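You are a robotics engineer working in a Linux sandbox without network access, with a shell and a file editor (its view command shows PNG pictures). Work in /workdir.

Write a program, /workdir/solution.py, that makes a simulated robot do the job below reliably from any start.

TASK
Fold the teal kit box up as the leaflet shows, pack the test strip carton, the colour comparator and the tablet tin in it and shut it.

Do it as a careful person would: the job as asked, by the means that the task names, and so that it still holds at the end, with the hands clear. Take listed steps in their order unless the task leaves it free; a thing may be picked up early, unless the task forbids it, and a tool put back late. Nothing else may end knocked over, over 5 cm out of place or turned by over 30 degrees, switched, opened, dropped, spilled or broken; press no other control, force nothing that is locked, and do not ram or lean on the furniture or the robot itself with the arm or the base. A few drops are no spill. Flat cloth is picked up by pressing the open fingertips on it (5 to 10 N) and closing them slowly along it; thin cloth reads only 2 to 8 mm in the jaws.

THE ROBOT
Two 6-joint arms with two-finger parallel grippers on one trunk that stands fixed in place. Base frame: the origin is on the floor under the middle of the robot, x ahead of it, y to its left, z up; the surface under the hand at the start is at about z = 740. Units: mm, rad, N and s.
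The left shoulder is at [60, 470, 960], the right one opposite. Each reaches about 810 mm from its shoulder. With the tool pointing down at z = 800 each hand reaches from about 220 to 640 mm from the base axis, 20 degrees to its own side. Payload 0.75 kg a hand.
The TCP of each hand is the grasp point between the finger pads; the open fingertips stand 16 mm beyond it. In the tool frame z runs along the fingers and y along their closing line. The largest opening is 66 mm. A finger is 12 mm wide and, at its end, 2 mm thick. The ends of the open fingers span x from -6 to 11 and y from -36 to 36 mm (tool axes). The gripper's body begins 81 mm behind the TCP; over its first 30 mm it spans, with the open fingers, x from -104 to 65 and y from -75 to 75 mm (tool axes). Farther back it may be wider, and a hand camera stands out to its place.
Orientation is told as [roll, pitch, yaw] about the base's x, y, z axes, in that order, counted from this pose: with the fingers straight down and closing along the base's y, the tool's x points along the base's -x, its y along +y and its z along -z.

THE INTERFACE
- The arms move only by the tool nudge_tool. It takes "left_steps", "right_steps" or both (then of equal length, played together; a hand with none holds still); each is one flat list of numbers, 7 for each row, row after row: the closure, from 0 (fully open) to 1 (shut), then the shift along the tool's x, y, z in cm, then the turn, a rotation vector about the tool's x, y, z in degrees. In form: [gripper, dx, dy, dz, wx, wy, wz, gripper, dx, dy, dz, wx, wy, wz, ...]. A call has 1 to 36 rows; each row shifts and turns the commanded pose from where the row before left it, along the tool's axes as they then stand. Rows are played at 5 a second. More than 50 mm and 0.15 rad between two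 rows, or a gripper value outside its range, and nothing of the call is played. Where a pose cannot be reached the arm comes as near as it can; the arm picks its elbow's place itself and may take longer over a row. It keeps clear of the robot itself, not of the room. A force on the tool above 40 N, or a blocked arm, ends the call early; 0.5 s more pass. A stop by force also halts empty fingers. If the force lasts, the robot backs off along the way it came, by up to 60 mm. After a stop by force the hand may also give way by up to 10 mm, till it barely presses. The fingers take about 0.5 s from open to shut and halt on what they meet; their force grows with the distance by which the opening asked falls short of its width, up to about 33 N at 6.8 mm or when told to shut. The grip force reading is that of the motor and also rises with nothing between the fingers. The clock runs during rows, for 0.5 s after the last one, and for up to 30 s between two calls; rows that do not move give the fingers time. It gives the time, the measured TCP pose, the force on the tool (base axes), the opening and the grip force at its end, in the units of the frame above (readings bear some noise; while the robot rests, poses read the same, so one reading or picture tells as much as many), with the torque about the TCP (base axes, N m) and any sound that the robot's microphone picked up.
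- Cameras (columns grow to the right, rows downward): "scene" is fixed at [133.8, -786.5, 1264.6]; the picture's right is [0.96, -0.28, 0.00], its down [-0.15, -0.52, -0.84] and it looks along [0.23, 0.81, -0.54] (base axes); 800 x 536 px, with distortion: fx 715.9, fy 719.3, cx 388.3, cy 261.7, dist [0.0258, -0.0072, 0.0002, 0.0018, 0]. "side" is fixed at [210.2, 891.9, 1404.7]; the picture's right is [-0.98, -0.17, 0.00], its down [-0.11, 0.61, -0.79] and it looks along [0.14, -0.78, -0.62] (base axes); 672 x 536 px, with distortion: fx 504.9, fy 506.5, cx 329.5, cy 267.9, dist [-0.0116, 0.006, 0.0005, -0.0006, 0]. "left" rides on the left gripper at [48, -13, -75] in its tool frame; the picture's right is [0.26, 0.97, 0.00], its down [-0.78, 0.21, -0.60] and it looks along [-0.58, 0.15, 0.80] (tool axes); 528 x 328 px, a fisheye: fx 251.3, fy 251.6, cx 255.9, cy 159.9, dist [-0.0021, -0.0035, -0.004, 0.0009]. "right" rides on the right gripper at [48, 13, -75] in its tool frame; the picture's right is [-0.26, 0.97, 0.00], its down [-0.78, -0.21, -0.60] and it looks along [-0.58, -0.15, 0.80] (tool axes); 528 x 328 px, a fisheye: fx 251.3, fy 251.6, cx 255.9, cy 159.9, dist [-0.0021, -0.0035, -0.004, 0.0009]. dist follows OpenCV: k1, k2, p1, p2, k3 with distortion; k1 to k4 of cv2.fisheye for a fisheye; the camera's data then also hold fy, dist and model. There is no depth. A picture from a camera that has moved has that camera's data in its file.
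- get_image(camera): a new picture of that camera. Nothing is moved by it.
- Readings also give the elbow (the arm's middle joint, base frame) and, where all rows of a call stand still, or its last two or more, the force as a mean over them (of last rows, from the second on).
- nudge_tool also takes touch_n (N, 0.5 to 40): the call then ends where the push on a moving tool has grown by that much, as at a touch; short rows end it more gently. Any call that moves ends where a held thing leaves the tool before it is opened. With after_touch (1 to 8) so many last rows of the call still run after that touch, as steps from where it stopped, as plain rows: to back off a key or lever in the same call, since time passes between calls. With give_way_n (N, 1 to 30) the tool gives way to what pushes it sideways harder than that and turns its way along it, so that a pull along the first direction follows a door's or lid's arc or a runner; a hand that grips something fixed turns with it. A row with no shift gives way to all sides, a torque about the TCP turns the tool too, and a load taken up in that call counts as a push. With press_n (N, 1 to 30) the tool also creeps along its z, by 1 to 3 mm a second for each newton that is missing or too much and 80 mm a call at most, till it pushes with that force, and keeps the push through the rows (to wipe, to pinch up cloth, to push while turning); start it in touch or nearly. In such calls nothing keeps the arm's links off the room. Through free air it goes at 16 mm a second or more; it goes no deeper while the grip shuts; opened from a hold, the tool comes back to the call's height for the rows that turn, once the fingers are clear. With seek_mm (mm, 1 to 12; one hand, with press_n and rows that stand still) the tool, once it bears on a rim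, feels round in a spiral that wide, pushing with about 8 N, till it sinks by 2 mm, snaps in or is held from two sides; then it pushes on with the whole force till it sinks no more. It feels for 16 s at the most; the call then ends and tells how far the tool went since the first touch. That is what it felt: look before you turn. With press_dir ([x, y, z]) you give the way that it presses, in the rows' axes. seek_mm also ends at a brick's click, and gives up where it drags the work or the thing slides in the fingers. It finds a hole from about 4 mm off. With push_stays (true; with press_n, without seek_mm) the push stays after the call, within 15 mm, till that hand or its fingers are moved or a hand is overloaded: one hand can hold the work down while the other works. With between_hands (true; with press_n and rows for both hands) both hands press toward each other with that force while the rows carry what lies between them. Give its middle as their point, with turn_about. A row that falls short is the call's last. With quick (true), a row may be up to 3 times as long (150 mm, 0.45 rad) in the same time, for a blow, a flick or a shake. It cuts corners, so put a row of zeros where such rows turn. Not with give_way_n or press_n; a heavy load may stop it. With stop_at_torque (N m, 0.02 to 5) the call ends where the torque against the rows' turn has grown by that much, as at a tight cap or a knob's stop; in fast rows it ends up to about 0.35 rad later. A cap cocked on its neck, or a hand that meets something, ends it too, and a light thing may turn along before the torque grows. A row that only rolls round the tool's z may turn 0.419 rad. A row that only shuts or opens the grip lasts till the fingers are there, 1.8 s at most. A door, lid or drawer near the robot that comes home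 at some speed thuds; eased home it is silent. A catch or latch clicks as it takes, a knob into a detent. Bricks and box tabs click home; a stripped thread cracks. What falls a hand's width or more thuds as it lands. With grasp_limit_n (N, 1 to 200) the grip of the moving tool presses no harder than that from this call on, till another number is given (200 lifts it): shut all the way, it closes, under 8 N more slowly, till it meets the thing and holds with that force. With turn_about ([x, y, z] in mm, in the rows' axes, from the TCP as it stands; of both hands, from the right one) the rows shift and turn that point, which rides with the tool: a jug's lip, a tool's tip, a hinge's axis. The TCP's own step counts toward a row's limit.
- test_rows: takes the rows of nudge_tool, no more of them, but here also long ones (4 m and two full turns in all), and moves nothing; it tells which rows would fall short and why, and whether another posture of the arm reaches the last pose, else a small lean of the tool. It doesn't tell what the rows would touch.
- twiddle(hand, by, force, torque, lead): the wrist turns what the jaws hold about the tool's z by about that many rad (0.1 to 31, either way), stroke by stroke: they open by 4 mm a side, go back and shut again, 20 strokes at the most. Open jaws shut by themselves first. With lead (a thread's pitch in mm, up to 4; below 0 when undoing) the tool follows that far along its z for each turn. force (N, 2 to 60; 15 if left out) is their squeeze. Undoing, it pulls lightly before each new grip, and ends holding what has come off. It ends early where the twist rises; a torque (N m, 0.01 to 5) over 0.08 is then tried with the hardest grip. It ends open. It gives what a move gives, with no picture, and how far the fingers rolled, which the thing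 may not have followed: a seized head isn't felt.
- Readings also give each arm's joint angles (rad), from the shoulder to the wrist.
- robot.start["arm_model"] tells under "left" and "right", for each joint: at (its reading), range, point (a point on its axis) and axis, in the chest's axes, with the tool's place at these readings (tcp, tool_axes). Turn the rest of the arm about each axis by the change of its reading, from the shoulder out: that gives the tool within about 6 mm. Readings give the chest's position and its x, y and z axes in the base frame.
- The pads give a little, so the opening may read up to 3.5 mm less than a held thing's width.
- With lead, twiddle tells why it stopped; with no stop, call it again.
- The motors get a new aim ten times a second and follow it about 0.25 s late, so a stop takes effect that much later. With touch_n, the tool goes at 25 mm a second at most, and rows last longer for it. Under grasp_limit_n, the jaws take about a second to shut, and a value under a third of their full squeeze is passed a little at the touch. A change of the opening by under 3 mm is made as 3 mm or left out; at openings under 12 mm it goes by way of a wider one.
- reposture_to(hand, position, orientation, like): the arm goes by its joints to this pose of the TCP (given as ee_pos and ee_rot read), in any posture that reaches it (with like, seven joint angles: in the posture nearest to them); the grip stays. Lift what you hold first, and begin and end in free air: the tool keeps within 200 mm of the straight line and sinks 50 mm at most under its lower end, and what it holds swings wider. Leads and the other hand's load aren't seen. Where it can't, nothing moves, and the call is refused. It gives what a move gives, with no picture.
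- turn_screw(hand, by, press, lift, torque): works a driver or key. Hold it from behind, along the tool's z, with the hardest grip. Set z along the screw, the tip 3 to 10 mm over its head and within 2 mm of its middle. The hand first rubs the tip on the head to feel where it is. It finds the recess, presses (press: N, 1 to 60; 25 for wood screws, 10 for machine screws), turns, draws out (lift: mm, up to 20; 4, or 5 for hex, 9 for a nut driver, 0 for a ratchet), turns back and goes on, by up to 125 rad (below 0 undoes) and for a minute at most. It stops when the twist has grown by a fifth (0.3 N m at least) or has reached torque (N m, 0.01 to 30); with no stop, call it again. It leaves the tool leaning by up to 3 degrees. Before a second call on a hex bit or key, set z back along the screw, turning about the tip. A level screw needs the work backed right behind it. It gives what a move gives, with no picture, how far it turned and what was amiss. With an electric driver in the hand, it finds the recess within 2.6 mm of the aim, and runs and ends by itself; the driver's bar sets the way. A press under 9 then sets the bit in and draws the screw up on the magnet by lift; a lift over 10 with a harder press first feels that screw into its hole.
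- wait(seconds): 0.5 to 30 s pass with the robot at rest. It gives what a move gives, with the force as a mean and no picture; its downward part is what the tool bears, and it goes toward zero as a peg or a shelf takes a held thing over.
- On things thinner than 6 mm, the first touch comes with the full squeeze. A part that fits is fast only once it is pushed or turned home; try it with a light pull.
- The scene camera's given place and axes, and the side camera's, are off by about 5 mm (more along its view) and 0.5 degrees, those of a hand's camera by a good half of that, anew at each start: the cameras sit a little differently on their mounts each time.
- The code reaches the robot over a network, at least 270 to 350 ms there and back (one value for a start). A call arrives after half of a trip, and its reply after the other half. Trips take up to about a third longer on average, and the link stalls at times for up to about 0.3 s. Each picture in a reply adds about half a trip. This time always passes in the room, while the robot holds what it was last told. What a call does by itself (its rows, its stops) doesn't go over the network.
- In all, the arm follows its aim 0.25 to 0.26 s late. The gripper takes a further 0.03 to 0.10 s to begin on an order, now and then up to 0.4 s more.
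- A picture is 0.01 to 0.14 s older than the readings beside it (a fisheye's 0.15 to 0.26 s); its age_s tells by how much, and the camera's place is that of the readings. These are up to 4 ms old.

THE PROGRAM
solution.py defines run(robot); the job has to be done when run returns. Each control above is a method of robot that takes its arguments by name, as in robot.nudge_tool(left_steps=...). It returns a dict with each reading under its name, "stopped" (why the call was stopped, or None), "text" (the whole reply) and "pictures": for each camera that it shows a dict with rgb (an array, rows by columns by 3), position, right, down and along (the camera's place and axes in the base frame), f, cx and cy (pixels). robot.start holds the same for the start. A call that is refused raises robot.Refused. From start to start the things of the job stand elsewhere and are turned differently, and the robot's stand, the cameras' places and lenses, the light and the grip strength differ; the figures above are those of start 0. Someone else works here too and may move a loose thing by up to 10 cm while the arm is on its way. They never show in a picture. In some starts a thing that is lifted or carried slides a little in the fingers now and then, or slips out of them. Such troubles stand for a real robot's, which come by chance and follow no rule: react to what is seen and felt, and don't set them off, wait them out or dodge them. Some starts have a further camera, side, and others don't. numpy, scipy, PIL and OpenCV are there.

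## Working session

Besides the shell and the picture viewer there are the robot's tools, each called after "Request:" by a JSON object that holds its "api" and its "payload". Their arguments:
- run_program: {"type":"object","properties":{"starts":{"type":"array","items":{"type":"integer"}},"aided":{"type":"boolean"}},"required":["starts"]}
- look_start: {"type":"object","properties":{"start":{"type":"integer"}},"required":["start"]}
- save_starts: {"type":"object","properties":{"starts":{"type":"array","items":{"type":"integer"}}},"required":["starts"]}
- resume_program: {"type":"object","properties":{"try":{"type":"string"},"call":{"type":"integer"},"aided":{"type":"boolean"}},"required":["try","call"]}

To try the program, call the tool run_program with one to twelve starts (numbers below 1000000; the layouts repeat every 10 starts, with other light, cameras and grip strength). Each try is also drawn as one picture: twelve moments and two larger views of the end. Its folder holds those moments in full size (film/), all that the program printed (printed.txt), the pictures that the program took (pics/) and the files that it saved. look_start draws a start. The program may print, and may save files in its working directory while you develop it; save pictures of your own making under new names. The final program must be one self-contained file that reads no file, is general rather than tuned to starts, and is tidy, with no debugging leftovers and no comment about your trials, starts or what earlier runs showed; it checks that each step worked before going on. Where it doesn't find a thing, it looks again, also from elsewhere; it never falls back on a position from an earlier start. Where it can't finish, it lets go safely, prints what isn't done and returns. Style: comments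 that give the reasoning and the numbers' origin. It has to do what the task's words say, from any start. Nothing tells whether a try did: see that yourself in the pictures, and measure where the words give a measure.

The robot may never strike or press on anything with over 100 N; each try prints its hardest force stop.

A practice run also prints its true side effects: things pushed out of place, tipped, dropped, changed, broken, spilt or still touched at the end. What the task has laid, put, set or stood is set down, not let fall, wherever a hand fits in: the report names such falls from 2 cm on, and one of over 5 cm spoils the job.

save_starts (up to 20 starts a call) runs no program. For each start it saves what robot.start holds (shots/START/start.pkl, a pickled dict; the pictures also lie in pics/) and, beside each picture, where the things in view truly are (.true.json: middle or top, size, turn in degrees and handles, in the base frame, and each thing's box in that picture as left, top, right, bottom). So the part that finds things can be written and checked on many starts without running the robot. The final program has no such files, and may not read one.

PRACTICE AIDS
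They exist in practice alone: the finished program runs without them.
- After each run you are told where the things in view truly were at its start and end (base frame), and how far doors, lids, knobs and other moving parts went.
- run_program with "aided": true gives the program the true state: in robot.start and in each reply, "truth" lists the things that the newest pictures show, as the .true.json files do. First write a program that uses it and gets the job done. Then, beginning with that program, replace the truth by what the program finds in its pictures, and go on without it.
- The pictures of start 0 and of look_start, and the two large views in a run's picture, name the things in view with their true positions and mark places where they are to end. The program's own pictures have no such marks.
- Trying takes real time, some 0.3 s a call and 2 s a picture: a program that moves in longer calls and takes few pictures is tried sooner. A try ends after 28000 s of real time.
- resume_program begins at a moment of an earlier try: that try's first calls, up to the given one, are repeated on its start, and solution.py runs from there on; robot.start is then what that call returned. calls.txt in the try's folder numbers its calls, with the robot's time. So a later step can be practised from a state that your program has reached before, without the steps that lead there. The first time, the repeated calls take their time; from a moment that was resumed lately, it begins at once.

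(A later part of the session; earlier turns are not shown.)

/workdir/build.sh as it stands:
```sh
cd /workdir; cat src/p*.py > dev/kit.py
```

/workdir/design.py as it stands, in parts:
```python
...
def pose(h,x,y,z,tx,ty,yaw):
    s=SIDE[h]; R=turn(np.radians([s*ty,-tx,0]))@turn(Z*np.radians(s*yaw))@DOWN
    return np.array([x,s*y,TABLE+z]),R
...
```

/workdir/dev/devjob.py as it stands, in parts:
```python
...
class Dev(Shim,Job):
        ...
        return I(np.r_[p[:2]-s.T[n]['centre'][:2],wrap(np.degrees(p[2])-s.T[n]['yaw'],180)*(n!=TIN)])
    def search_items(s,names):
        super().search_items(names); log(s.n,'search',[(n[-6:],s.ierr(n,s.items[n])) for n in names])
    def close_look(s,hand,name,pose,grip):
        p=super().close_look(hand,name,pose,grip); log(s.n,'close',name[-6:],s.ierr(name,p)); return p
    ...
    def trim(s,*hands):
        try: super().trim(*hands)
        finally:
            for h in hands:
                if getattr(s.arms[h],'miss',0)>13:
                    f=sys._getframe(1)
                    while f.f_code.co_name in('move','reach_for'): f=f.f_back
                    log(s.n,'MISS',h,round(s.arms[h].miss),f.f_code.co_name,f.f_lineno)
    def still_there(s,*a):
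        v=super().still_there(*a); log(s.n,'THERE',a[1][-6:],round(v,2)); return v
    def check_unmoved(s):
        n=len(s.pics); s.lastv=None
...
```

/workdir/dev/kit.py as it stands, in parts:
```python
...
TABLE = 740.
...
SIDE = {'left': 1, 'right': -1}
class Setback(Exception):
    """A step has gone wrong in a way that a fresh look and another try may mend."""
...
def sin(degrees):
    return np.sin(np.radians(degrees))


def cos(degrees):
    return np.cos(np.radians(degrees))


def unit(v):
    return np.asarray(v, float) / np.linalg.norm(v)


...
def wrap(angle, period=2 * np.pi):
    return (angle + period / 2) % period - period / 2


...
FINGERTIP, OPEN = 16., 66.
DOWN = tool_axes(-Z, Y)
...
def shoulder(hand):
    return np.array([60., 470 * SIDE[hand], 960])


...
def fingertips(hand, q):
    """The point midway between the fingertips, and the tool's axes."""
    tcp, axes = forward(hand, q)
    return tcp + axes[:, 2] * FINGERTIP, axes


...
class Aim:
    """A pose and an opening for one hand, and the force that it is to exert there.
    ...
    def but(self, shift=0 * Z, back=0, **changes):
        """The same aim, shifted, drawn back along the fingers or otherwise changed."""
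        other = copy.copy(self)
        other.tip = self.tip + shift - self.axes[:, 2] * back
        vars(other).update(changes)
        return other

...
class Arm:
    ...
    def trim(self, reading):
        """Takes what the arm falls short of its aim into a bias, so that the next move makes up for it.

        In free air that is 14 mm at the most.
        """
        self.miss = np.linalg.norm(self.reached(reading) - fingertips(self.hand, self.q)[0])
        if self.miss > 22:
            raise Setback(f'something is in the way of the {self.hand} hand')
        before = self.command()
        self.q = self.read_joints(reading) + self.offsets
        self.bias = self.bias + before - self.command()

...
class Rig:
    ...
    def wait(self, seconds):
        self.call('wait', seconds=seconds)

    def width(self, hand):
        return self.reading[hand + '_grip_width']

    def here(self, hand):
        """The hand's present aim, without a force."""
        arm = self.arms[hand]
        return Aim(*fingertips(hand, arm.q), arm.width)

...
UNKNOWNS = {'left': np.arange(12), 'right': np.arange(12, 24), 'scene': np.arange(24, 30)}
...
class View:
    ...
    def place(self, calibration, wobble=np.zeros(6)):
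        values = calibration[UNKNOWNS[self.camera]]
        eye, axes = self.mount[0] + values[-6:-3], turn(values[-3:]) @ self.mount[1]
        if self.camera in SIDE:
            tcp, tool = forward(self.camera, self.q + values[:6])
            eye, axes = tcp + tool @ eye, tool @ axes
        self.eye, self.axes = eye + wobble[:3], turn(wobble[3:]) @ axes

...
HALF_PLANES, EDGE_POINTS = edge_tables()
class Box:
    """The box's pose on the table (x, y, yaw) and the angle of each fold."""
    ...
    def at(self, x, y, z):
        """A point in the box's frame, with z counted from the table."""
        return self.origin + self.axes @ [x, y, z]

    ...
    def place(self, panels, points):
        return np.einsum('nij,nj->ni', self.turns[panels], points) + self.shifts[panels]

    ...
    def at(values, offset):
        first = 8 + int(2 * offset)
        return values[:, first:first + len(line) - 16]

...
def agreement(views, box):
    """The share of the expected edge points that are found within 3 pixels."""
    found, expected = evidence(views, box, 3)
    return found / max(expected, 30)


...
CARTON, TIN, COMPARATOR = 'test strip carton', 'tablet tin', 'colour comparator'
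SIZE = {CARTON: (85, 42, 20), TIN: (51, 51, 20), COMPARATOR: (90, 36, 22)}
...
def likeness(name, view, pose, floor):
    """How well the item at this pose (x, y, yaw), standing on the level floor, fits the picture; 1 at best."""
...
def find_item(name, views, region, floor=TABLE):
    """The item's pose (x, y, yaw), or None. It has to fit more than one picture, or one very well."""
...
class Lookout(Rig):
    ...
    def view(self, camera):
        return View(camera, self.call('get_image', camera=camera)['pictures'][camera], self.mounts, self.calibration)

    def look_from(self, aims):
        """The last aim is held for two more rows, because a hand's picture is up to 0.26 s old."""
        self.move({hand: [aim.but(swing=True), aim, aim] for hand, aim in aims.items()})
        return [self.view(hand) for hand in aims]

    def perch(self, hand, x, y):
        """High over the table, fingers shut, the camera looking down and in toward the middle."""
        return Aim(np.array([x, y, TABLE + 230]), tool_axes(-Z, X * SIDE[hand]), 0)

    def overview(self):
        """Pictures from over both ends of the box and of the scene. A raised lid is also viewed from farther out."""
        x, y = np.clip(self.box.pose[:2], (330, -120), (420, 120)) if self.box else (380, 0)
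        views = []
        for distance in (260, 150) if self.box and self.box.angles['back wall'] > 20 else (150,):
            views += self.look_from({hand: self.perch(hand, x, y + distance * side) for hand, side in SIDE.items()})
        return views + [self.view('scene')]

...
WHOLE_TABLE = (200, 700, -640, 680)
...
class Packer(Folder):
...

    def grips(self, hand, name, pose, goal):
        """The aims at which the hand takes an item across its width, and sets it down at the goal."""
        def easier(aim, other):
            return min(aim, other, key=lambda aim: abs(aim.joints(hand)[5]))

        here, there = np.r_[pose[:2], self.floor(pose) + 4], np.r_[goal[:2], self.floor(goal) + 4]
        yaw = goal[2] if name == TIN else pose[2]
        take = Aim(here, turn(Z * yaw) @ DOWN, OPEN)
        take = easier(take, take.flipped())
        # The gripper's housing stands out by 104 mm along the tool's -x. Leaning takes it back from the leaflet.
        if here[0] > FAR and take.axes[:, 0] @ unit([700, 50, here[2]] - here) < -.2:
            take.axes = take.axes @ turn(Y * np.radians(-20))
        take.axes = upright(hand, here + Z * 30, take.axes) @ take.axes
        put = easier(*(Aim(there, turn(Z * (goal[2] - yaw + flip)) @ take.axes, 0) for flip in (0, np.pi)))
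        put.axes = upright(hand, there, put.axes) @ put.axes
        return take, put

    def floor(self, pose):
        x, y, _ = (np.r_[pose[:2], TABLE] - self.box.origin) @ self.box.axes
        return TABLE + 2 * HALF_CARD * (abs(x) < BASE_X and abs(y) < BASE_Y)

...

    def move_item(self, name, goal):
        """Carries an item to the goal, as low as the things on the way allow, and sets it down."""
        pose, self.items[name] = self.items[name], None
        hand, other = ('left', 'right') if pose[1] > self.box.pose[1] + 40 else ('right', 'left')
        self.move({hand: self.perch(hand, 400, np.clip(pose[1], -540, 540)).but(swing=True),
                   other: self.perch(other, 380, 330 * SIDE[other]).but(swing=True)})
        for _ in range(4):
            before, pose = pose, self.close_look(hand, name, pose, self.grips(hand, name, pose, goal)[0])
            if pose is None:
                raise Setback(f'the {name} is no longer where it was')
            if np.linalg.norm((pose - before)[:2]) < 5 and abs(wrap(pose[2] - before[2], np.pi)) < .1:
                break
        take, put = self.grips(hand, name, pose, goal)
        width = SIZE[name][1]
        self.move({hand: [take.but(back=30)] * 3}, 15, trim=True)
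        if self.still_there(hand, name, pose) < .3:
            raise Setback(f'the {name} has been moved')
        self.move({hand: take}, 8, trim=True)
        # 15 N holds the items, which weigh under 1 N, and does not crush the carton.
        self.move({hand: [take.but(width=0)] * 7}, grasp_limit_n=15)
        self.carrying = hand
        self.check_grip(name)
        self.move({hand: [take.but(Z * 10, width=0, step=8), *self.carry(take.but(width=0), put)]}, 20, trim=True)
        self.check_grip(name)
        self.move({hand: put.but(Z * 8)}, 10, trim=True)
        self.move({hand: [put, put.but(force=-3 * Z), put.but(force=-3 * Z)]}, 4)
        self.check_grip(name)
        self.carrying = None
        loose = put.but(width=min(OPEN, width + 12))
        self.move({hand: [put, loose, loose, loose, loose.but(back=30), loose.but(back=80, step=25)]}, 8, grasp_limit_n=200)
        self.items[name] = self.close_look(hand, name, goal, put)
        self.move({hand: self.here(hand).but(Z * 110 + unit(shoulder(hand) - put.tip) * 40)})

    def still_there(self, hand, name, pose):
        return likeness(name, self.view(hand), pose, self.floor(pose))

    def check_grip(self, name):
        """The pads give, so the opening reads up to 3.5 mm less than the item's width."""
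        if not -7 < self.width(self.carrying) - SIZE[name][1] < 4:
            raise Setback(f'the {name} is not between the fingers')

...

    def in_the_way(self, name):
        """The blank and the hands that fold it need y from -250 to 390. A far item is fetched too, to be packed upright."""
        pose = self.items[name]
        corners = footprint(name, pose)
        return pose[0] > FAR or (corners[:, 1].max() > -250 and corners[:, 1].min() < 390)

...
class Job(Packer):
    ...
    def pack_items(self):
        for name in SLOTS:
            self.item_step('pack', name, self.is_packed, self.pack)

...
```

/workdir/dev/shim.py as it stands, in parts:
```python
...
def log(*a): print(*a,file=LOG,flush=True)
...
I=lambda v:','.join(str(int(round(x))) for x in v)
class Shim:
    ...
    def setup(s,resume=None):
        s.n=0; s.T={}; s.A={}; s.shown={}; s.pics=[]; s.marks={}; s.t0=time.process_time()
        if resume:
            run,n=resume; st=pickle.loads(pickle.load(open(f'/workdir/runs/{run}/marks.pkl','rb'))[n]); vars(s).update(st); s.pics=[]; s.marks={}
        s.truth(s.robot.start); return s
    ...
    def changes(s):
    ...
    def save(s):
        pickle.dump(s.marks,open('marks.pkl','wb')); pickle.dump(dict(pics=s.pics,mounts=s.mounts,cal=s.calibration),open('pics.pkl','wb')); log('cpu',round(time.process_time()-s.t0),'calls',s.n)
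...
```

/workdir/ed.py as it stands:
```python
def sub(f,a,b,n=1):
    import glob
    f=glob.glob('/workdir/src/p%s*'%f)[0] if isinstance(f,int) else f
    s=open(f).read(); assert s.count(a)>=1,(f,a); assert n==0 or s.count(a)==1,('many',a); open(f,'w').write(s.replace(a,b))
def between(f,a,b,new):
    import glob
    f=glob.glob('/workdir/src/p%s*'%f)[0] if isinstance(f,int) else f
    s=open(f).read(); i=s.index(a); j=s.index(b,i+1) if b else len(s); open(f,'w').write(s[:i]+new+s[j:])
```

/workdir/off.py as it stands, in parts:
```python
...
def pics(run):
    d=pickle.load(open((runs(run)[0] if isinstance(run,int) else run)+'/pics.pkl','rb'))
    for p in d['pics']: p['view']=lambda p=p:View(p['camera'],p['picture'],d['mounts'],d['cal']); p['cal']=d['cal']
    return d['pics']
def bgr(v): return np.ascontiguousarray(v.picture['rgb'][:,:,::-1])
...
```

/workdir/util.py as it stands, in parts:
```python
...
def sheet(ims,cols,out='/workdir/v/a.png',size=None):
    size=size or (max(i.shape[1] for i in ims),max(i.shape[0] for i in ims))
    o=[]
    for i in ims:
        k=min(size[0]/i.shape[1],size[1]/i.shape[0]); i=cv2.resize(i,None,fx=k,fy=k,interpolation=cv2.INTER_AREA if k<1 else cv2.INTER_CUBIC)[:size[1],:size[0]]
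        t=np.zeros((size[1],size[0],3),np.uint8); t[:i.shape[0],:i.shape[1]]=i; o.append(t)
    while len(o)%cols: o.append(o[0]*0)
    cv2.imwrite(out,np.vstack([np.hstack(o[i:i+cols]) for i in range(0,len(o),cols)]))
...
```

Request:
{"api": "run_program", "payload": {"starts": [22,29]}}

```text
start 22: the program ran to its end; ended at 1555 s after 579 calls; force stops 0; side effects: none; picture: runs/056_start22/film.png
truly, at the start (base frame, mm): teal kit box middle [346.0, -6.0, 741.0], turned 5.0 degrees; test strip carton middle [358.0, -247.0, 750.0], turned -178.0 degrees; teal kit box inside top [346.0, -4.0, 743.0], turned 5.0 degrees; colour comparator middle [433.0, 404.0, 751.0], turned 116.0 degrees; tablet tin middle [469.0, -274.0, 750.0], turned 74.0 degrees; teal kit box inner wall middle [360.0, -173.0, 741.0], turned to -0.0 degrees (shut 90.0, open 0.0); teal kit box wall top middle [358.0, -144.0, 741.0], turned to -0.0 degrees (shut 90.0, open 0.0); teal kit box front wall middle [355.0, -114.0, 741.0], turned to -0.0 degrees (shut 90.0, open 0.0); teal kit box left front ear middle [227.0, -124.0, 741.0], turned to -0.0 degrees (shut 90.0, open 0.0); teal kit box right front ear middle [483.0, -102.0, 741.0], turned to -0.0 degrees (shut 90.0, open 0.0); teal kit box back wall middle [337.0, 102.0, 741.0], turned to -0.0 degrees (shut 90.0, open 0.0); teal kit box left back ear middle [209.0, 90.0, 741.0], turned to 0.0 degrees (shut 90.0, open 0.0); teal kit box left side middle [218.0, -17.0, 741.0], turned to 0.0 degrees (shut 90.0, open 0.0); teal kit box lid middle [328.0, 205.0, 741.0], turned to 0.0 degrees (shut 90.0, open 0.0); teal kit box left lid wing middle [211.0, 198.0, 741.0], turned to 0.0 degrees (shut 90.0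, open 0.0); teal kit box right back ear middle [465.0, 112.0, 741.0], turned to 0.0 degrees (shut 90.0, open 0.0)
truly, at the end (base frame, mm): teal kit box middle [372.0, 0.0, 741.0], turned -7.0 degrees; test strip carton middle [408.0, -30.0, 753.0], turned 174.0 degrees; teal kit box inside top [373.0, 2.0, 743.0], turned -7.0 degrees; colour comparator middle [416.0, 28.0, 754.0], turned 173.0 degrees; tablet tin middle [324.0, 5.0, 753.0], turned 75.0 degrees; teal kit box wall top middle [363.0, -78.0, 794.0], turned to 90.8 degrees (shut 90.0, open 0.0); teal kit box front wall middle [363.0, -81.0, 768.0], turned to 89.5 degrees (shut 90.0, open 0.0); teal kit box lid flap middle [364.0, -70.0, 771.0], turned to 85.7 degrees (shut 90.0, open 0.0); teal kit box inner wall middle [364.0, -75.0, 768.0], turned to 89.7 degrees (shut 90.0, open 0.0); teal kit box back wall middle [382.0, 82.0, 768.0], turned to 87.6 degrees (shut 90.0, open 0.0); teal kit box right front ear middle [435.0, -86.0, 768.0], turned to 89.6 degrees (shut 90.0, open 0.0); teal kit box left back ear middle [310.0, 86.0, 768.0], turned to 89.5 degrees (shut 90.0, open 0.0); teal kit box lid middle [373.0, 7.0, 794.0], turned to 92.8 degrees (shut 90.0, open 0.0); teal kit box left front ear middle [291.0, -69.0, 768.0], turned to 89.6 degrees (shut 90.0, open 0.0); teal kit box right back ear middle [454.0, 70.0, 768.0], turned to 89.5 degrees (shut 90.0, open 0.0); teal kit box right lid wing middle [470.0, -7.0, 773.0], turned to 88.0 degrees (shut 90.0, open 0.0)
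truly, parts that move: teal kit box inner wall turns from 90 (shut) to 0 (open) degrees: -0 at the start, -3.4 to 109.3 on the way, 89.7 at the end; teal kit box wall top turns from 90 (shut) to 0 (open) degrees: -0 at the start, -0 to 108.3 on the way, 90.8 at the end; teal kit box front wall turns from 90 (shut) to 0 (open) degrees: -0 at the start, -0 to 91 on the way, 89.5 at the end; teal kit box left front ear turns from 90 (shut) to 0 (open) degrees: -0 at the start, -3.2 to 145.7 on the way, 89.6 at the end; teal kit box right front ear turns from 90 (shut) to 0 (open) degrees: -0 at the start, -0.5 to 149.5 on the way, 89.6 at the end; teal kit box back wall turns from 90 (shut) to 0 (open) degrees: -0 at the start, -0.2 to 90.5 on the way, 87.6 at the end; teal kit box left back ear turns from 90 (shut) to 0 (open) degrees: 0 at the start, -3.2 to 148.1 on the way, 89.5 at the end; teal kit box left side turns from 90 (shut) to 0 (open) degrees: 0 at the start, -0.1 to 136.1 on the way, 89.4 at the end

start 29: the program ran to its end; ended at 1519 s after 574 calls; force stops 0; side effects: none; picture: runs/056_start29/film.png
truly, at the start (base frame, mm): teal kit box middle [438.0, -37.0, 741.0], turned -8.0 degrees; test strip carton middle [481.0, -373.0, 750.0], turned 58.0 degrees; teal kit box inside top [439.0, -35.0, 743.0], turned -8.0 degrees; colour comparator middle [329.0, 403.0, 751.0], turned -85.0 degrees; tablet tin middle [360.0, -394.0, 750.0], turned -110.0 degrees; teal kit box left back ear middle [326.0, 86.0, 741.0], turned to 0.0 degrees (shut 90.0, open 0.0); teal kit box left side middle [311.0, -20.0, 741.0], turned to 0.0 degrees (shut 90.0, open 0.0); teal kit box inner wall middle [417.0, -203.0, 741.0], turned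 to -0.0 degrees (shut 90.0, open 0.0); teal kit box wall top middle [420.0, -174.0, 741.0], turned to -0.0 degrees (shut 90.0, open 0.0); teal kit box front wall middle [424.0, -145.0, 741.0], turned to -0.0 degrees (shut 90.0, open 0.0); teal kit box left lid wing middle [350.0, 191.0, 741.0], turned to 0.0 degrees (shut 90.0, open 0.0); teal kit box back wall middle [453.0, 70.0, 741.0], turned to -0.0 degrees (shut 90.0, open 0.0); teal kit box left front ear middle [297.0, -127.0, 741.0], turned to -0.0 degrees (shut 90.0, open 0.0); teal kit box right front ear middle [551.0, -161.0, 741.0], turned to -0.0 degrees (shut 90.0, open 0.0); teal kit box lid middle [466.0, 172.0, 741.0], turned to 0.0 degrees (shut 90.0, open 0.0); teal kit box lid flap middle [479.0, 270.0, 741.0], turned to 0.0 degrees (shut 90.0, open 0.0)
truly, at the end (base frame, mm): teal kit box middle [373.0, -6.0, 741.0], turned -6.0 degrees; test strip carton middle [404.0, -38.0, 753.0], turned -6.0 degrees; teal kit box inside top [374.0, -4.0, 743.0], turned -6.0 degrees; tablet tin middle [322.0, -2.0, 753.0], turned -108.0 degrees; teal kit box wall top middle [365.0, -84.0, 794.0], turned to 91.0 degrees (shut 90.0, open 0.0); teal kit box back wall middle [382.0, 76.0, 768.0], turned to 87.6 degrees (shut 90.0, open 0.0); teal kit box lid flap middle [366.0, -76.0, 773.0], turned to 86.3 degrees (shut 90.0, open 0.0); teal kit box front wall middle [365.0, -87.0, 768.0], turned to 89.5 degrees (shut 90.0, open 0.0); teal kit box inner wall middle [365.0, -81.0, 768.0], turned to 89.4 degrees (shut 90.0, open 0.0); teal kit box left back ear middle [310.0, 80.0, 768.0], turned to 89.4 degrees (shut 90.0, open 0.0); teal kit box right front ear middle [437.0, -92.0, 768.0], turned to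 89.6 degrees (shut 90.0, open 0.0); teal kit box lid middle [374.0, 1.0, 795.0], turned to 92.2 degrees (shut 90.0, open 0.0); teal kit box right back ear middle [454.0, 64.0, 768.0], turned to 89.4 degrees (shut 90.0, open 0.0); teal kit box left front ear middle [293.0, -76.0, 768.0], turned to 89.6 degrees (shut 90.0, open 0.0); teal kit box left lid wing middle [277.0, 8.0, 774.0], turned to 87.9 degrees (shut 90.0, open 0.0); teal kit box right lid wing middle [471.0, -13.0, 774.0], turned to 88.7 degrees (shut 90.0, open 0.0)
truly, parts that move: teal kit box left back ear turns from 90 (shut) to 0 (open) degrees: 0 at the start, -1.4 to 146 on the way, 89.4 at the end; teal kit box left side turns from 90 (shut) to 0 (open) degrees: 0 at the start, 0 to 135 on the way, 89.3 at the end; teal kit box inner wall turns from 90 (shut) to 0 (open) degrees: -0 at the start, -1.8 to 109.6 on the way, 89.4 at the end; teal kit box wall top turns from 90 (shut) to 0 (open) degrees: -0 at the start, -0 to 107.2 on the way, 91 at the end; teal kit box front wall turns from 90 (shut) to 0 (open) degrees: -0 at the start, -0 to 90 on the way, 89.5 at the end; teal kit box left lid wing turns from 90 (shut) to 0 (open) degrees: 0 at the start, -0.5 to 147.9 on the way, 87.9 at the end; teal kit box back wall turns from 90 (shut) to 0 (open) degrees: -0 at the start, -0.2 to 90.5 on the way, 87.6 at the end; teal kit box left front ear turns from 90 (shut) to 0 (open) degrees: -0 at the start, -1.4 to 149.2 on the way, 89.6 at the end
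```

View /workdir/runs/056_start22/film.png

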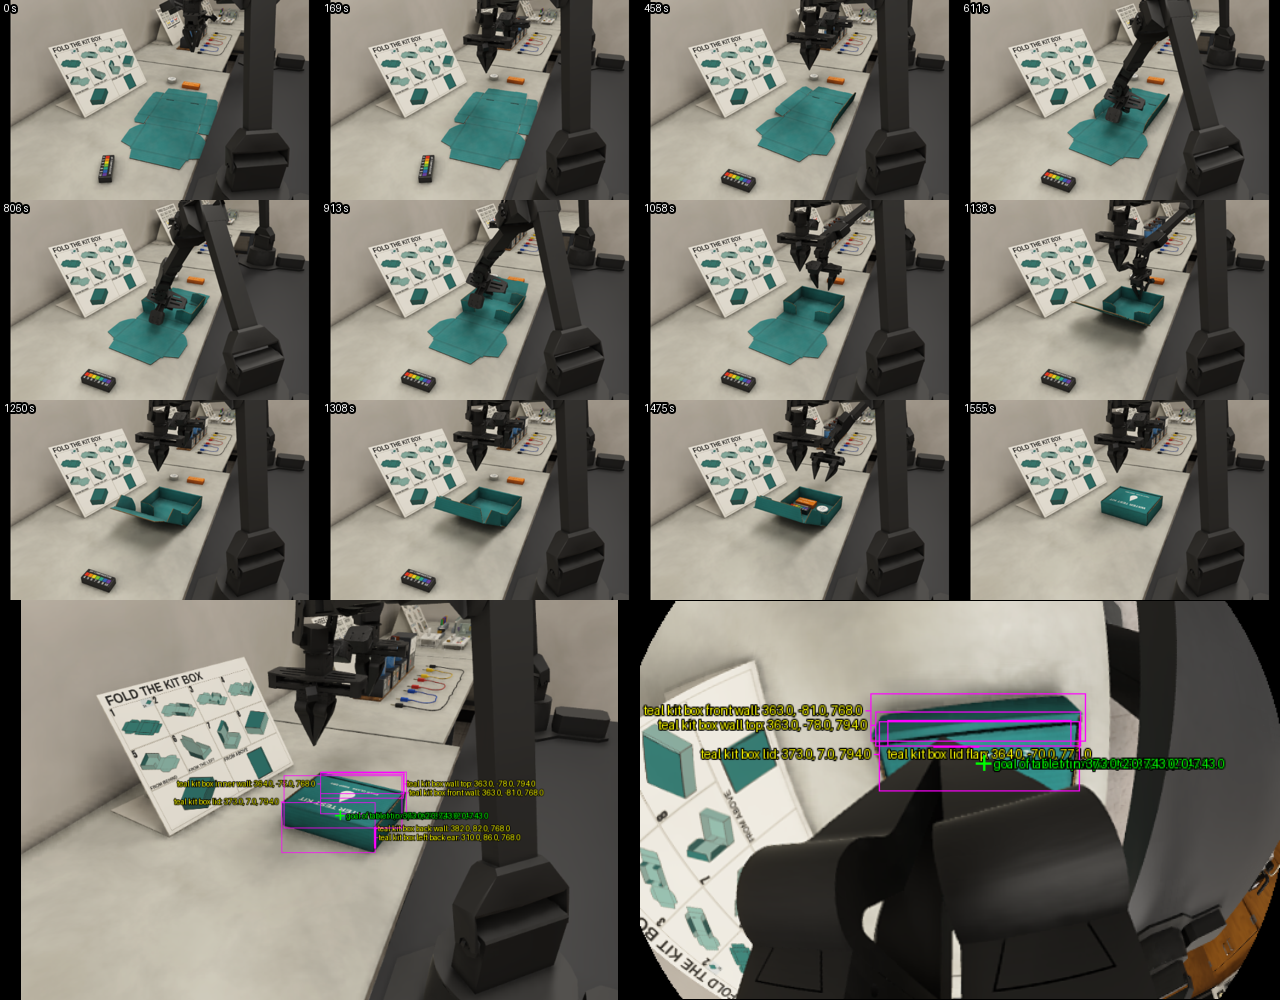

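```bash
cd /workdir && ls runs/056_start22 runs/056_start22/film | head -40; cat runs/056_start2*/printed.txt; ls start0/pics
```

```text
runs/056_start22:
calls.txt
film
film.png
pics
printed.txt
solution.py

runs/056_start22/film:
00_0s.png
01_169s.png
02_458s.png
03_611s.png
04_806s.png
05_913s.png
06_1058s.png
07_1138s.png
08_1250s.png
09_1308s.png
10_1475s.png
11_1555s.png
000_left.json
000_left.png
000_right.json
000_right.png
000_scene.json
000_scene.png
000_side.json
000_side.png
```

```bash
cd /workdir && cat off.py; cat sv.py | head -30; grep -n MARK runs/05[24]*/log.txt | grep -E 'fold_lid|pack_items'
```

```text
import sys,os,glob,pickle; sys.path.insert(0,'/workdir/dev'); sys.path.insert(0,'/workdir'); os.chdir('/tmp')
from shim import *
from util import sheet
os.chdir('/workdir')
def runs(n): return sorted(glob.glob(f'/workdir/runs/{n:03d}_*'))
def pics(run):
    d=pickle.load(open((runs(run)[0] if isinstance(run,int) else run)+'/pics.pkl','rb'))
    for p in d['pics']: p['view']=lambda p=p:View(p['camera'],p['picture'],d['mounts'],d['cal']); p['cal']=d['cal']
    return d['pics']
def bgr(v): return np.ascontiguousarray(v.picture['rgb'][:,:,::-1])
def draw(v,box,k=1):
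    im=cv2.resize(bgr(v),None,fx=k,fy=k,interpolation=cv2.INTER_CUBIC); _,_,px,nr=expected_edges(v,box); o=find_edges(v,px,nr,3)
    for p,f in zip(px,o): cv2.circle(im,tuple(int(x) for x in (p+.5)*k),1,(0,0,255) if np.isnan(f) else (0,255,255),-1)
    return im
"""re-run the surveys of recorded runs offline"""
from off import *
import re,time
from multiprocessing import Pool
BA={v:k for k,v in AB.items()}
NOM=dict(LS=80,RS=80,RFE=90,LFE=90,RBE=90,LBE=90,BW=39,LID=0,LW=85,RW=85,FL=65)
def one(run):
    P=pics(run); out=[]; g=None
    for l in open(run+'/log.txt'):
        if 'gauge' in l: g=np.array([float(x) for x in re.search(r'gauge \[(.*?)\]',l)[1].split()])
        m=re.match(r'(\d+) survey',l)
        if not m and 'LOST' not in l: continue
        n=int(m[1]) if m else P[-1]['n']; ps=[p for p in P if n-3<p['n']<=n]; A=ps[-1]['A']; t=ps[-1]['T']['teal kit box']
        if m: keys=[k for k in re.findall(r'(\w+)=',l) if not(k=='FL' and A['flap']<0)]
        old=Box(*ps[0]['box']); old=old.folded({k:A[k] for k in old.angles if k in A and AB[k] not in keys and abs(A[k]-old.angles[k])>12})
        prev=[p for p in P if p['n']<=n-3][-1]['A']; old=old.folded({BA[k]:prev.get(BA[k],0) for k in keys})
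        if 'FW' in keys: e=dict(FW=1,WT=7,IW=8) if old.angles['inner wall']<3 else dict(FW=27,WT=61,IW=7) if 'LS' not in keys else dict(LS=89,RS=89,FW=90,WT=82,IW=98)
        elif 'FL' in keys and old.angles['flap']>30: e=dict(BW=90,LID=90,FL=90)
        else: e={k:(22 if k in('LS','RS') and old.angles[BA[k]]<5 else NOM[k]) for k in keys}
        e={BA[k]:a for k,a in e.items()}; V=[p['view']() for p in ps]; t0=time.process_time()
        b=measure_box(V,[old.folded(e),old],list(e),ps[0]['cal']); dt=time.process_time()-t0
        if b is None: out.append(f'{n} LOST'); continue
        er=(b.pose-[*t['centre'][:2],np.radians(t['yaw'])])*[1,1,57.3]-(g if g is not None else 0)
        bad=[k for k in e if abs(b.angles[k]-A[k])>5]; ag=agreement(V,b)
        if bad or np.abs(er).max()>(2.5 if g is not None else 10) or ag<.7: out.append(f'{n} err {I(er)} ag={ag:.2f} '+' '.join(f'{AB[k]}={b.angles[k]:.0f}/{A[k]:.0f}' for k in e)+f' t={dt:.1f}')
    return run.split('/')[-1],out
with Pool(2) as p:
    for r,o in p.imap(one,[r for a in sys.argv[1:] for r in sorted(glob.glob(f'/workdir/runs/{a}*'))]): print('==',r,*o,sep='\n')
runs/052_start13/log.txt:42:446 MARK fold_lid t=1285
runs/052_start13/log.txt:52:510 MARK pack_items t=1427
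runs/052_start14/log.txt:44:465 MARK fold_lid t=1361
runs/052_start14/log.txt:59:561 MARK pack_items t=1555
runs/052_start16/log.txt:37:417 MARK fold_lid t=1183
runs/052_start16/log.txt:47:481 MARK pack_items t=1328
runs/052_start7/log.txt:36:423 MARK fold_lid t=1236
runs/052_start7/log.txt:46:487 MARK pack_items t=1383
runs/054_start10/log.txt:38:424 MARK fold_lid t=1234
runs/054_start10/log.txt:51:492 MARK pack_items t=1382
runs/054_start11/log.txt:36:421 MARK fold_lid t=1204
runs/054_start11/log.txt:49:489 MARK pack_items t=1352
runs/054_start15/log.txt:37:443 MARK fold_lid t=1295
runs/054_start15/log.txt:50:510 MARK pack_items t=1444
```

```bash
cd /workdir && cat > t2.py <<'E'
from off import *
for r,n in (('052_start13',510),('052_start14',561),('052_start16',481),('052_start7',487),('054_start10',492),('054_start11',489),('054_start15',510)):
    P=[p for p in pics('/workdir/runs/'+r) if n-7<p['n']<=n]; V=[p['view']() for p in P]; b=Box(*P[-1]['box']); T=P[-1]['T']; o=[]
    for name in SIZE:
        t0=time.process_time(); p=find_item(name,V,(b.pose[0]-120,b.pose[0]+120,b.pose[1]-110,b.pose[1]+110),TABLE+3)
        o.append(None if p is None else I(np.r_[p[:2]-T[name]['centre'][:2],wrap(np.degrees(p[2])-T[name]['yaw'],180)*(name!=TIN)])+' '+' '.join(f'{likeness(name,v,p,TABLE+3):.1f}' for v in V))
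    rng=np.random.default_rng(0); ag=[]
    for d in (0,10,20,40,80):
        ag.append(max(agreement(V[-1:],Box(b.pose+[d*np.cos(a),d*np.sin(a),0],b.angles)) for a in np.arange(0,6.28,.3)))
    print(r,len(V),o,np.round(ag,2).tolist())
sheet([bgr(v) for v in V],'v/a.png',3) if 0 else None
import cv2
cv2.imwrite('v/a.png',np.vstack([np.hstack([bgr(V[0]),bgr(V[1])]),np.hstack([bgr(V[2]),bgr(V[3])])]))
E
python3 t2.py
```

```text
052_start13 4 ['4,3,1 1.0 0.0 0.0 0.0', '2,6,0 1.0 0.4 0.0 0.5', '2,3,1 0.9 0.0 0.0 0.7'] [0.68, 0.49, 0.35, 0.18, 0.12]
052_start14 4 ['-2,-4,-1 1.0 0.0 0.0 0.0', '-6,0,0 1.0 0.3 0.0 0.0', '-2,-2,0 1.0 -0.0 -0.0 0.0'] [0.83, 0.55, 0.33, 0.31, 0.25]
052_start16 4 ['0,0,1 1.0 0.0 0.3 0.0', '-4,2,0 1.0 0.6 0.4 -0.0', '-1,2,0 1.0 0.0 -0.0 0.0'] [0.85, 0.6, 0.34, 0.26, 0.28]
052_start7 4 ['10,2,0 1.0 0.0 0.2 0.2', '6,2,0 1.0 0.3 0.3 0.1', '8,2,1 1.0 0.0 0.0 0.3'] [0.83, 0.48, 0.34, 0.27, 0.2]
054_start10 4 ['6,4,1 1.0 0.0 0.1 0.1', '2,5,0 1.0 0.4 0.1 1.0', '4,4,1 0.9 0.0 -0.0 0.9'] [0.72, 0.61, 0.47, 0.23, 0.12]
054_start11 4 ['0,-3,1 1.0 0.0 0.0 0.8', '-4,-2,0 1.0 0.3 0.0 1.0', '-2,-2,0 1.0 0.0 0.0 0.9'] [0.88, 0.37, 0.32, 0.23, 0.14]
054_start15 4 ['4,-2,-1 1.0 0.0 0.1 0.1', '2,-1,0 1.0 0.1 0.2 0.0', '3,-1,0 1.0 0.0 0.0 0.0'] [0.85, 0.57, 0.31, 0.28, 0.25]Traceback (most recent call last):
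  File "/workdir/t2.py", line 13, in <module>
    cv2.imwrite('v/a.png',np.vstack([np.hstack([bgr(V[0]),bgr(V[1])]),np.hstack([bgr(V[2]),bgr(V[3])])]))
                                                                      ~~~~~~~~~^^^^^^^^^^^^^^^^^^^^^^^
    return _nx.concatenate(arrs, 1, dtype=dtype, casting=casting)
           ~~~~~~~~~~~~~~~^^^^^^^^^^^^^^^^^^^^^^^^^^^^^^^^^^^^^^^
ValueError: all the input array dimensions except for the concatenation axis must match exactly, but along dimension 0, the array at index 0 has size 328 and the array at index 1 has size 536
```

View /workdir/v/a.png

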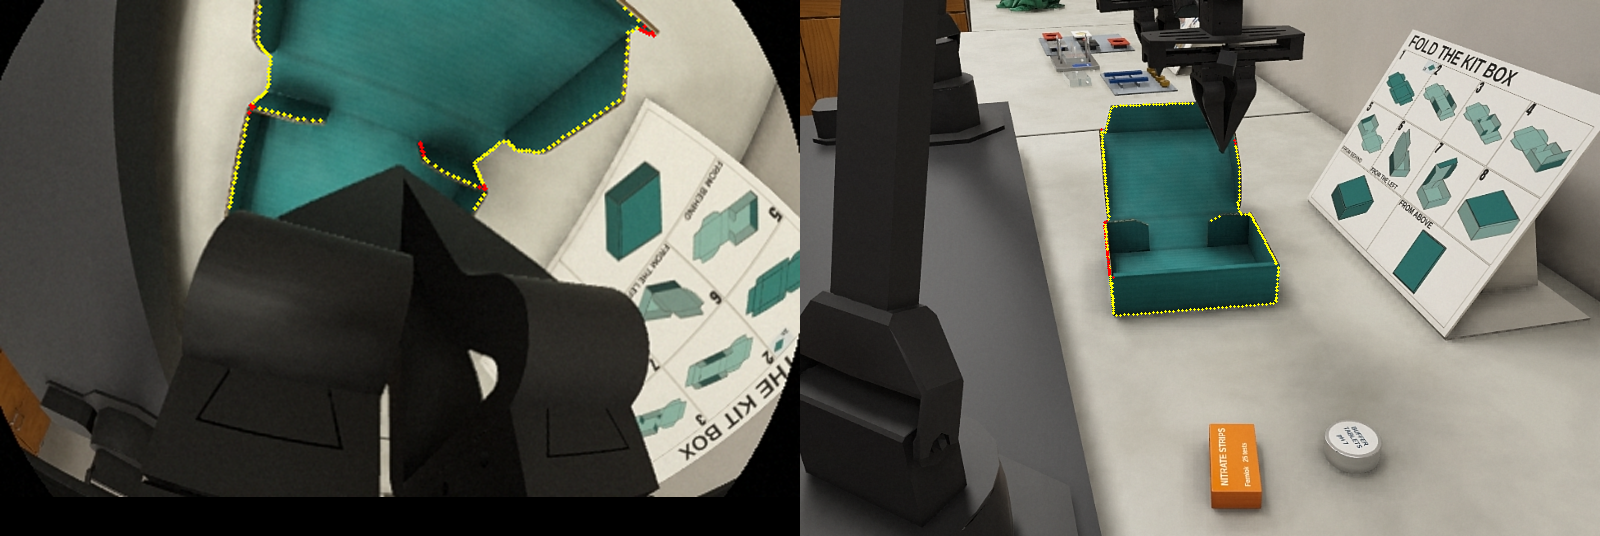

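```bash
cd /workdir && cat > t2.py <<'E'
from off import *
P=[p for p in pics('/workdir/runs/054_start11') if 421<p['n']<=489 and p['camera']!='scene']
S=[]
for p in P:
    v=p['view'](); b=Box(*p['box']); tip,ax=fingertips(v.camera,v.q+p['cal'][UNKNOWNS[v.camera][:6]]); l=b.axes.T@(tip-b.origin)
    if abs(l[1])<120 and l[2]<200: print(p['n'],v.camera,I(l),np.round(b.axes.T@ax[:,0],1)); S.append(bgr(v))
cv2.imwrite('v/a.png',np.vstack([np.hstack(S[:3]),np.hstack(S[3:6])]))
E
python3 t2.py
```

```text
437 right 26,-93,147 [-1.  0. -0.]
439 right 26,-25,126 [-1.  0. -0.]
460 left 21,102,145 [-1.  0.  0.]
462 left 22,31,122 [-1.  0.  0.]
482 right -67,-71,145 [-1. -0. -0.]
484 right -61,-1,121 [-1.  0. -0.]
```

View /workdir/v/a.png

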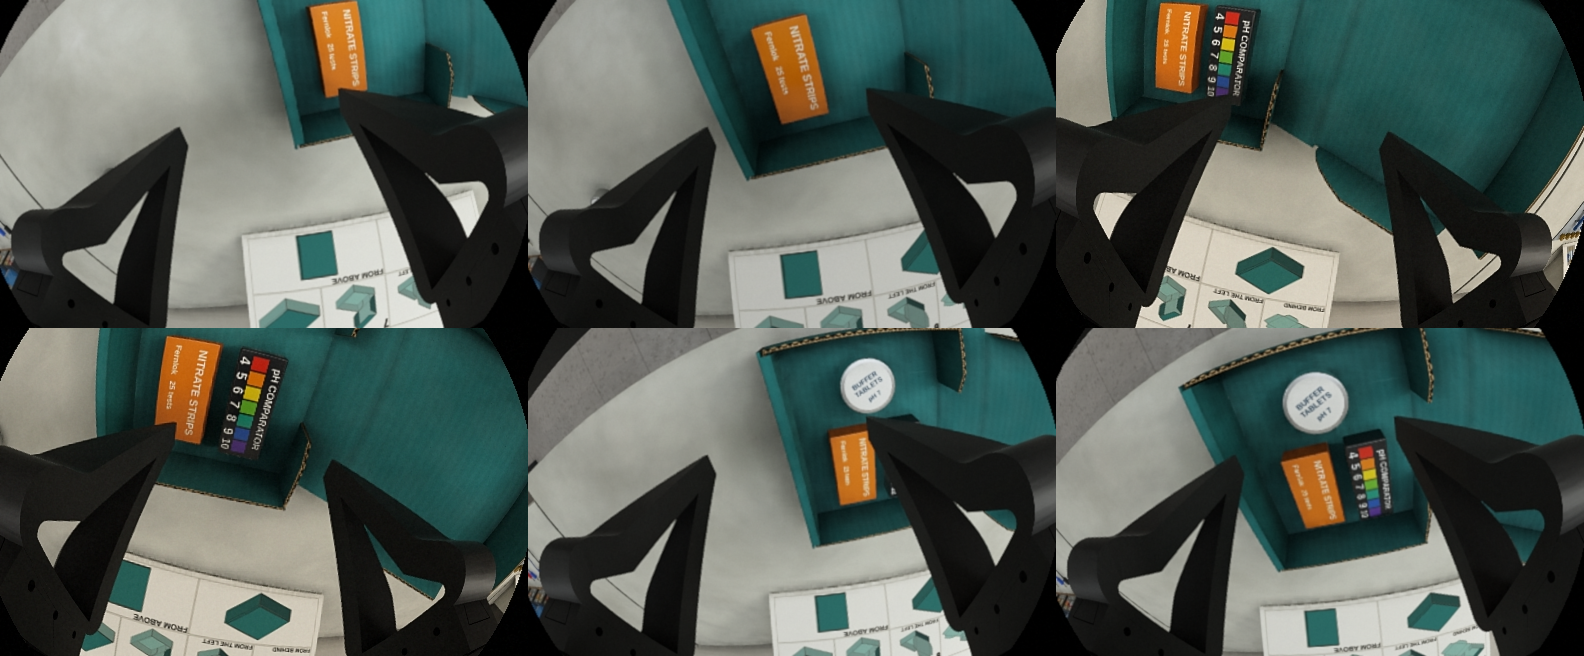

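```bash
cd /workdir && python3 - <<'E'
from ed import *
sub(1,'''        self.miss = np.linalg.norm(self.reached(reading) - fingertips(self.hand, self.q)[0])
        if self.miss > 22:
''','''        if np.linalg.norm(self.reached(reading) - fingertips(self.hand, self.q)[0]) > 22:
''')
sub('dev/devjob.py','''        try: super().trim(*hands)
        finally:
            for h in hands:
                if getattr(s.arms[h],'miss',0)>13:
                    f=sys._getframe(1)
                    while f.f_code.co_name in('move','reach_for'): f=f.f_back
                    log(s.n,'MISS',h,round(s.arms[h].miss),f.f_code.co_name,f.f_lineno)
    def still_there(s,*a):
        v=super().still_there(*a); log(s.n,'THERE',a[1][-6:],round(v,2)); return v
''','''        for h in hands:
            a=s.arms[h]; miss=np.linalg.norm(a.reached(s.reading)-fingertips(h,a.q)[0])
            if miss>15:
                f=sys._getframe(1)
                while f.f_code.co_name in('move','reach_for'): f=f.f_back
                log(s.n,'MISS',h,round(miss),f.f_code.co_name,f.f_lineno)
        super().trim(*hands)
''')
between(6,'    def search_items','    def grips','''    def look_inside(self):
        """Two pictures of the box's whole floor; from the perches, the fingers hide it."""
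        aims = [Aim(self.box.at(*point), self.box.axes @ DOWN, OPEN) for point in ((-50, -25, 155), (-60, 0, 125))]
        self.move({'left': self.perch('left', 380, 330).but(swing=True)})
        return [view for aim in aims for view in self.look_from({'right': aim})]

    def search_items(self, names):
        """Each hand looks over its end of the table, in bands that overlap by half."""
        views = self.overview()
        for x, y in ((450, 230), (350, 305), (450, 380), (350, 455), (450, 530)):
            views += self.look_from({hand: self.perch(hand, x, y * side) for hand, side in SIDE.items()})
        views += self.look_inside()
        for name in names:
            self.items[name] = find_item(name, views, WHOLE_TABLE)

''')
between(6,'    def move_item','    def in_the_way','''    def move_item(self, name, goal):
        """Takes an item to the goal. If that goes wrong while it is held, it is taken back rather than let fall."""
        hand, pose = self.close_in(name, goal)
        take, put = self.grips(hand, name, pose, goal)
        way = self.way(take.but(width=0), put)
        self.pick_up(hand, name, pose, take)
        try:
            self.move({hand: [take.but(Z * 10, width=0, step=8), *way]}, 20, trim=True)
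            self.check_unmoved()
            self.set_down(name, put)
        except Setback:
            if self.carrying and self.has_grip(name):
                reached = np.argmin([np.linalg.norm((aim.tip - self.here(hand).tip)[:2]) for aim in way])
                self.move({hand: way[reached::-1]}, 20, trim=True)
                self.set_down(name, take.but(width=0))
            raise
        self.items[name] = self.close_look(hand, name, goal, put)
        self.move({hand: self.here(hand).but(Z * 110 + unit(shoulder(hand) - put.tip) * 40)})

    def close_in(self, name, goal):
        """Brings the nearer hand over an item, and follows the item until two looks agree. Gives the hand and the pose."""
        pose, self.items[name] = self.items[name], None
        hand, other = ('left', 'right') if pose[1] > self.box.pose[1] + 40 else ('right', 'left')
        self.move({hand: self.perch(hand, 400, np.clip(pose[1], -540, 540)).but(swing=True),
                   other: self.perch(other, 380, 330 * SIDE[other]).but(swing=True)})
        for _ in range(4):
            before, pose = pose, self.close_look(hand, name, pose, self.grips(hand, name, pose, goal)[0])
            if pose is None:
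                raise Setback(f'the {name} is no longer where it was')
            if np.linalg.norm((pose - before)[:2]) < 5 and abs(wrap(pose[2] - before[2], np.pi)) < .1:
                break
        return hand, pose

    def pick_up(self, hand, name, pose, take):
        self.move({hand: [take.but(back=30)] * 3}, 15, trim=True)
        if likeness(name, self.view(hand), pose, self.floor(pose)) < .3:
            raise Setback(f'the {name} has been moved')
        self.move({hand: take}, 8, trim=True)
        # 15 N holds the items, which weigh under 1 N, and does not crush the carton.
        self.move({hand: [take.but(width=0)] * 7}, grasp_limit_n=15)
        self.carrying = hand
        if not self.has_grip(name):
            raise Setback(f'the {name} is not between the fingers')

    def has_grip(self, name):
        """The pads give, so the opening reads up to 3.5 mm less than the item's width."""
        return -7 < self.width(self.carrying) - SIZE[name][1] < 4

    def set_down(self, name, put):
        hand = self.carrying
        if not self.has_grip(name):
            raise Setback(f'the {name} has slipped out')
        self.move({hand: put.but(Z * 8)}, 10, trim=True)
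        self.move({hand: [put, put.but(force=-3 * Z), put.but(force=-3 * Z)]}, 4)
        self.carrying = None
        loose = put.but(width=min(OPEN, SIZE[name][1] + 12))
        self.move({hand: [put, loose, loose, loose, loose.but(back=30), loose.but(back=80, step=25)]}, 8, grasp_limit_n=200)

    def way(self, take, put):
        """The aims that lead from one place to the other: 35 mm up, which clears the other items, or 20 mm over the card."""
        card = self.box.place(EDGE_POINTS[:, 0].astype(int), EDGE_POINTS[:, 2:5])
        turning = np.r_[min(take.tip[0], 440), take.tip[1:]]
        line = np.linspace(turning, put.tip, 2 + int(np.linalg.norm(put.tip - turning) / 20))
        heights = []
        for point in line:
            near = card[np.linalg.norm((card - point)[:, :2], axis=1) < 75]
            heights.append(max([35, *(near[:, 2] + 20 - TABLE)]))
        # Rising all the way up to the highest point and sinking after it keeps the way smooth.
        heights = np.minimum(np.maximum.accumulate(heights), np.maximum.accumulate(heights[::-1])[::-1])
        # The item is turned while the hand moves in from the leaflet, joint by joint, which cannot wind the wrist up.
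        return [take.but(Z * heights[0], swing=True),
                *(put.but(tip=point + Z * height, swing=not k) for k, (point, height) in enumerate(zip(line, heights)))]

''')
E
sh build.sh
cat >> dev/devjob.py <<'E'
class Dropper(Dev):
    """opens the fingers on the way, to stand in for a slip"""
    drops={}
    def move(s,paths,*a,**k):
        f=sys._getframe(1)
        if f.f_code.co_name=='move_item' and s.carrying and s.drops.get(f.f_locals['name']):
            h=s.carrying; yy=s.drops[f.f_locals['name']].pop(0); P=paths[h]; i=int(np.argmin([abs((s.box.axes.T@(p.tip-s.box.origin))[1]-yy) for p in P]))
            super().move({h:[*P[:i+1],P[i].but(width=66),P[i].but(width=66)]},*a,grasp_limit_n=200); s.wait(1.5); s.view(h); s.view('scene'); s.changes()
            t=s.T[f.f_locals['name']]; log(s.n,'DROP at',I(s.box.axes.T@(P[i].tip-s.box.origin)),'lies',I(s.box.axes.T@(t['centre']-s.box.origin)),'yaw',round(t['yaw']),'tilt',t['tilt']); raise Setback('dropped')
        return super().move(paths,*a,**k)
def dropper(robot,resume,**drops):
    s=Dropper.__new__(Dropper); s.robot=robot; s.setup(resume); s.verbose=0; s.drops={dict(c=CARTON,t=TIN,k=COMPARATOR)[k]:v for k,v in drops.items()}; return s
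E
cat > solution.py <<'E'
import sys; sys.path.insert(0,'/workdir/dev')
from devjob import *
def run(robot):
    s=dropper(robot,('054_start11',421),c=[-150,-100,-55],k=[300,170])
    try: s.pack_items()
    except (Setback,Unfinished) as e: log(e)
    finally: s.save()
E
```

```text
(no output)
```

Request:
{"api": "resume_program", "payload": {"try": "054_start11", "call": 421, "aided": true}}

```text
start 11: the program ran to its end; ended at 1595 s after 226 calls; force stops 0; side effects: test strip carton was let fall 4 cm into its place; picture: runs/057_start11/film.png
truly, at the start (base frame, mm): teal kit box middle [410.0, -64.0, 741.0], turned 30.0 degrees; test strip carton middle [358.0, -438.0, 750.0], turned 83.0 degrees; teal kit box inside top [409.0, -62.0, 743.0], turned 30.0 degrees; colour comparator middle [447.0, 292.0, 751.0], turned -91.0 degrees; tablet tin middle [485.0, -324.0, 750.0], turned 111.0 degrees; teal kit box back wall middle [355.0, 30.0, 741.0], turned to -0.0 degrees (shut 90.0, open 0.0); teal kit box lid middle [303.0, 119.0, 741.0], turned to -0.0 degrees (shut 90.0, open 0.0); teal kit box right back ear middle [466.0, 94.0, 741.0], turned to 0.0 degrees (shut 90.0, open 0.0); teal kit box right lid wing middle [402.0, 181.0, 741.0], turned to 0.0 degrees (shut 90.0, open 0.0); teal kit box left back ear middle [245.0, -36.0, 741.0], turned to 0.0 degrees (shut 90.0, open 0.0); teal kit box left front ear middle [354.0, -221.0, 741.0], turned to -0.0 degrees (shut 90.0, open 0.0); teal kit box left lid wing middle [200.0, 62.0, 741.0], turned to 0.0 degrees (shut 90.0, open 0.0); teal kit box inner wall middle [495.0, -208.0, 741.0], turned to -0.0 degrees (shut 90.0, open 0.0); teal kit box lid flap middle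 [253.0, 203.0, 741.0], turned to 0.0 degrees (shut 90.0, open 0.0); teal kit box right side middle [520.0, 1.0, 741.0], turned to 0.0 degrees (shut 90.0, open 0.0); teal kit box wall top middle [480.0, -183.0, 741.0], turned to -0.0 degrees (shut 90.0, open 0.0)
truly, at the end (base frame, mm): teal kit box middle [379.0, 18.0, 741.0], turned -5.0 degrees; test strip carton middle [412.0, -46.0, 764.0], turned -5.0 degrees; teal kit box inside top [380.0, 20.0, 743.0], turned -5.0 degrees; colour comparator middle [455.0, 451.0, 751.0], turned 0.0 degrees; tablet tin middle [485.0, -324.0, 750.0], turned 111.0 degrees; teal kit box lid flap middle [400.0, 266.0, 879.0], turned to 63.7 degrees (shut 90.0, open 0.0); teal kit box lid middle [395.0, 206.0, 815.0], turned to -1.1 degrees (shut 90.0, open 0.0); teal kit box left lid wing middle [296.0, 205.0, 834.0], turned to 86.8 degrees (shut 90.0, open 0.0); teal kit box right lid wing middle [492.0, 189.0, 833.0], turned to 85.8 degrees (shut 90.0, open 0.0); teal kit box wall top middle [373.0, -60.0, 795.0], turned to 89.7 degrees (shut 90.0, open 0.0); teal kit box back wall middle [388.0, 121.0, 757.0], turned to 35.0 degrees (shut 90.0, open 0.0); teal kit box front wall middle [373.0, -64.0, 768.0], turned to 89.5 degrees (shut 90.0, open 0.0); teal kit box left back ear middle [314.0, 104.0, 768.0], turned to 86.1 degrees (shut 90.0, open 0.0); teal kit box inner wall middle [373.0, -57.0, 768.0], turned to 89.5 degrees (shut 90.0, open 0.0); teal kit box right back ear middle [458.0, 91.0, 768.0], turned to 88.1 degrees (shut 90.0, open 0.0); teal kit box right front ear middle [445.0, -66.0, 768.0], turned to 89.6 degrees (shut 90.0, open 0.0)
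truly, parts that move: teal kit box back wall turns from 90 (shut) to 0 (open) degrees: -0 at the start, -0 to 89.1 on the way, 35 at the end; teal kit box lid turns from 90 (shut) to 0 (open) degrees: -0 at the start, -8 to 10.9 on the way, -1.1 at the end; teal kit box right back ear turns from 90 (shut) to 0 (open) degrees: 0 at the start, -0.4 to 149.4 on the way, 88.1 at the end; teal kit box right lid wing turns from 90 (shut) to 0 (open) degrees: 0 at the start, 0 to 144.7 on the way, 85.8 at the end; teal kit box left back ear turns from 90 (shut) to 0 (open) degrees: 0 at the start, -5.3 to 146.1 on the way, 86.1 at the end; teal kit box left front ear turns from 90 (shut) to 0 (open) degrees: -0 at the start, -5.3 to 146.9 on the way, 89.6 at the end; teal kit box left lid wing turns from 90 (shut) to 0 (open) degrees: 0 at the start, -0.2 to 146.4 on the way, 86.8 at the end; teal kit box inner wall turns from 90 (shut) to 0 (open) degrees: -0 at the start, -0 to 109.1 on the way, 89.5 at the end
```

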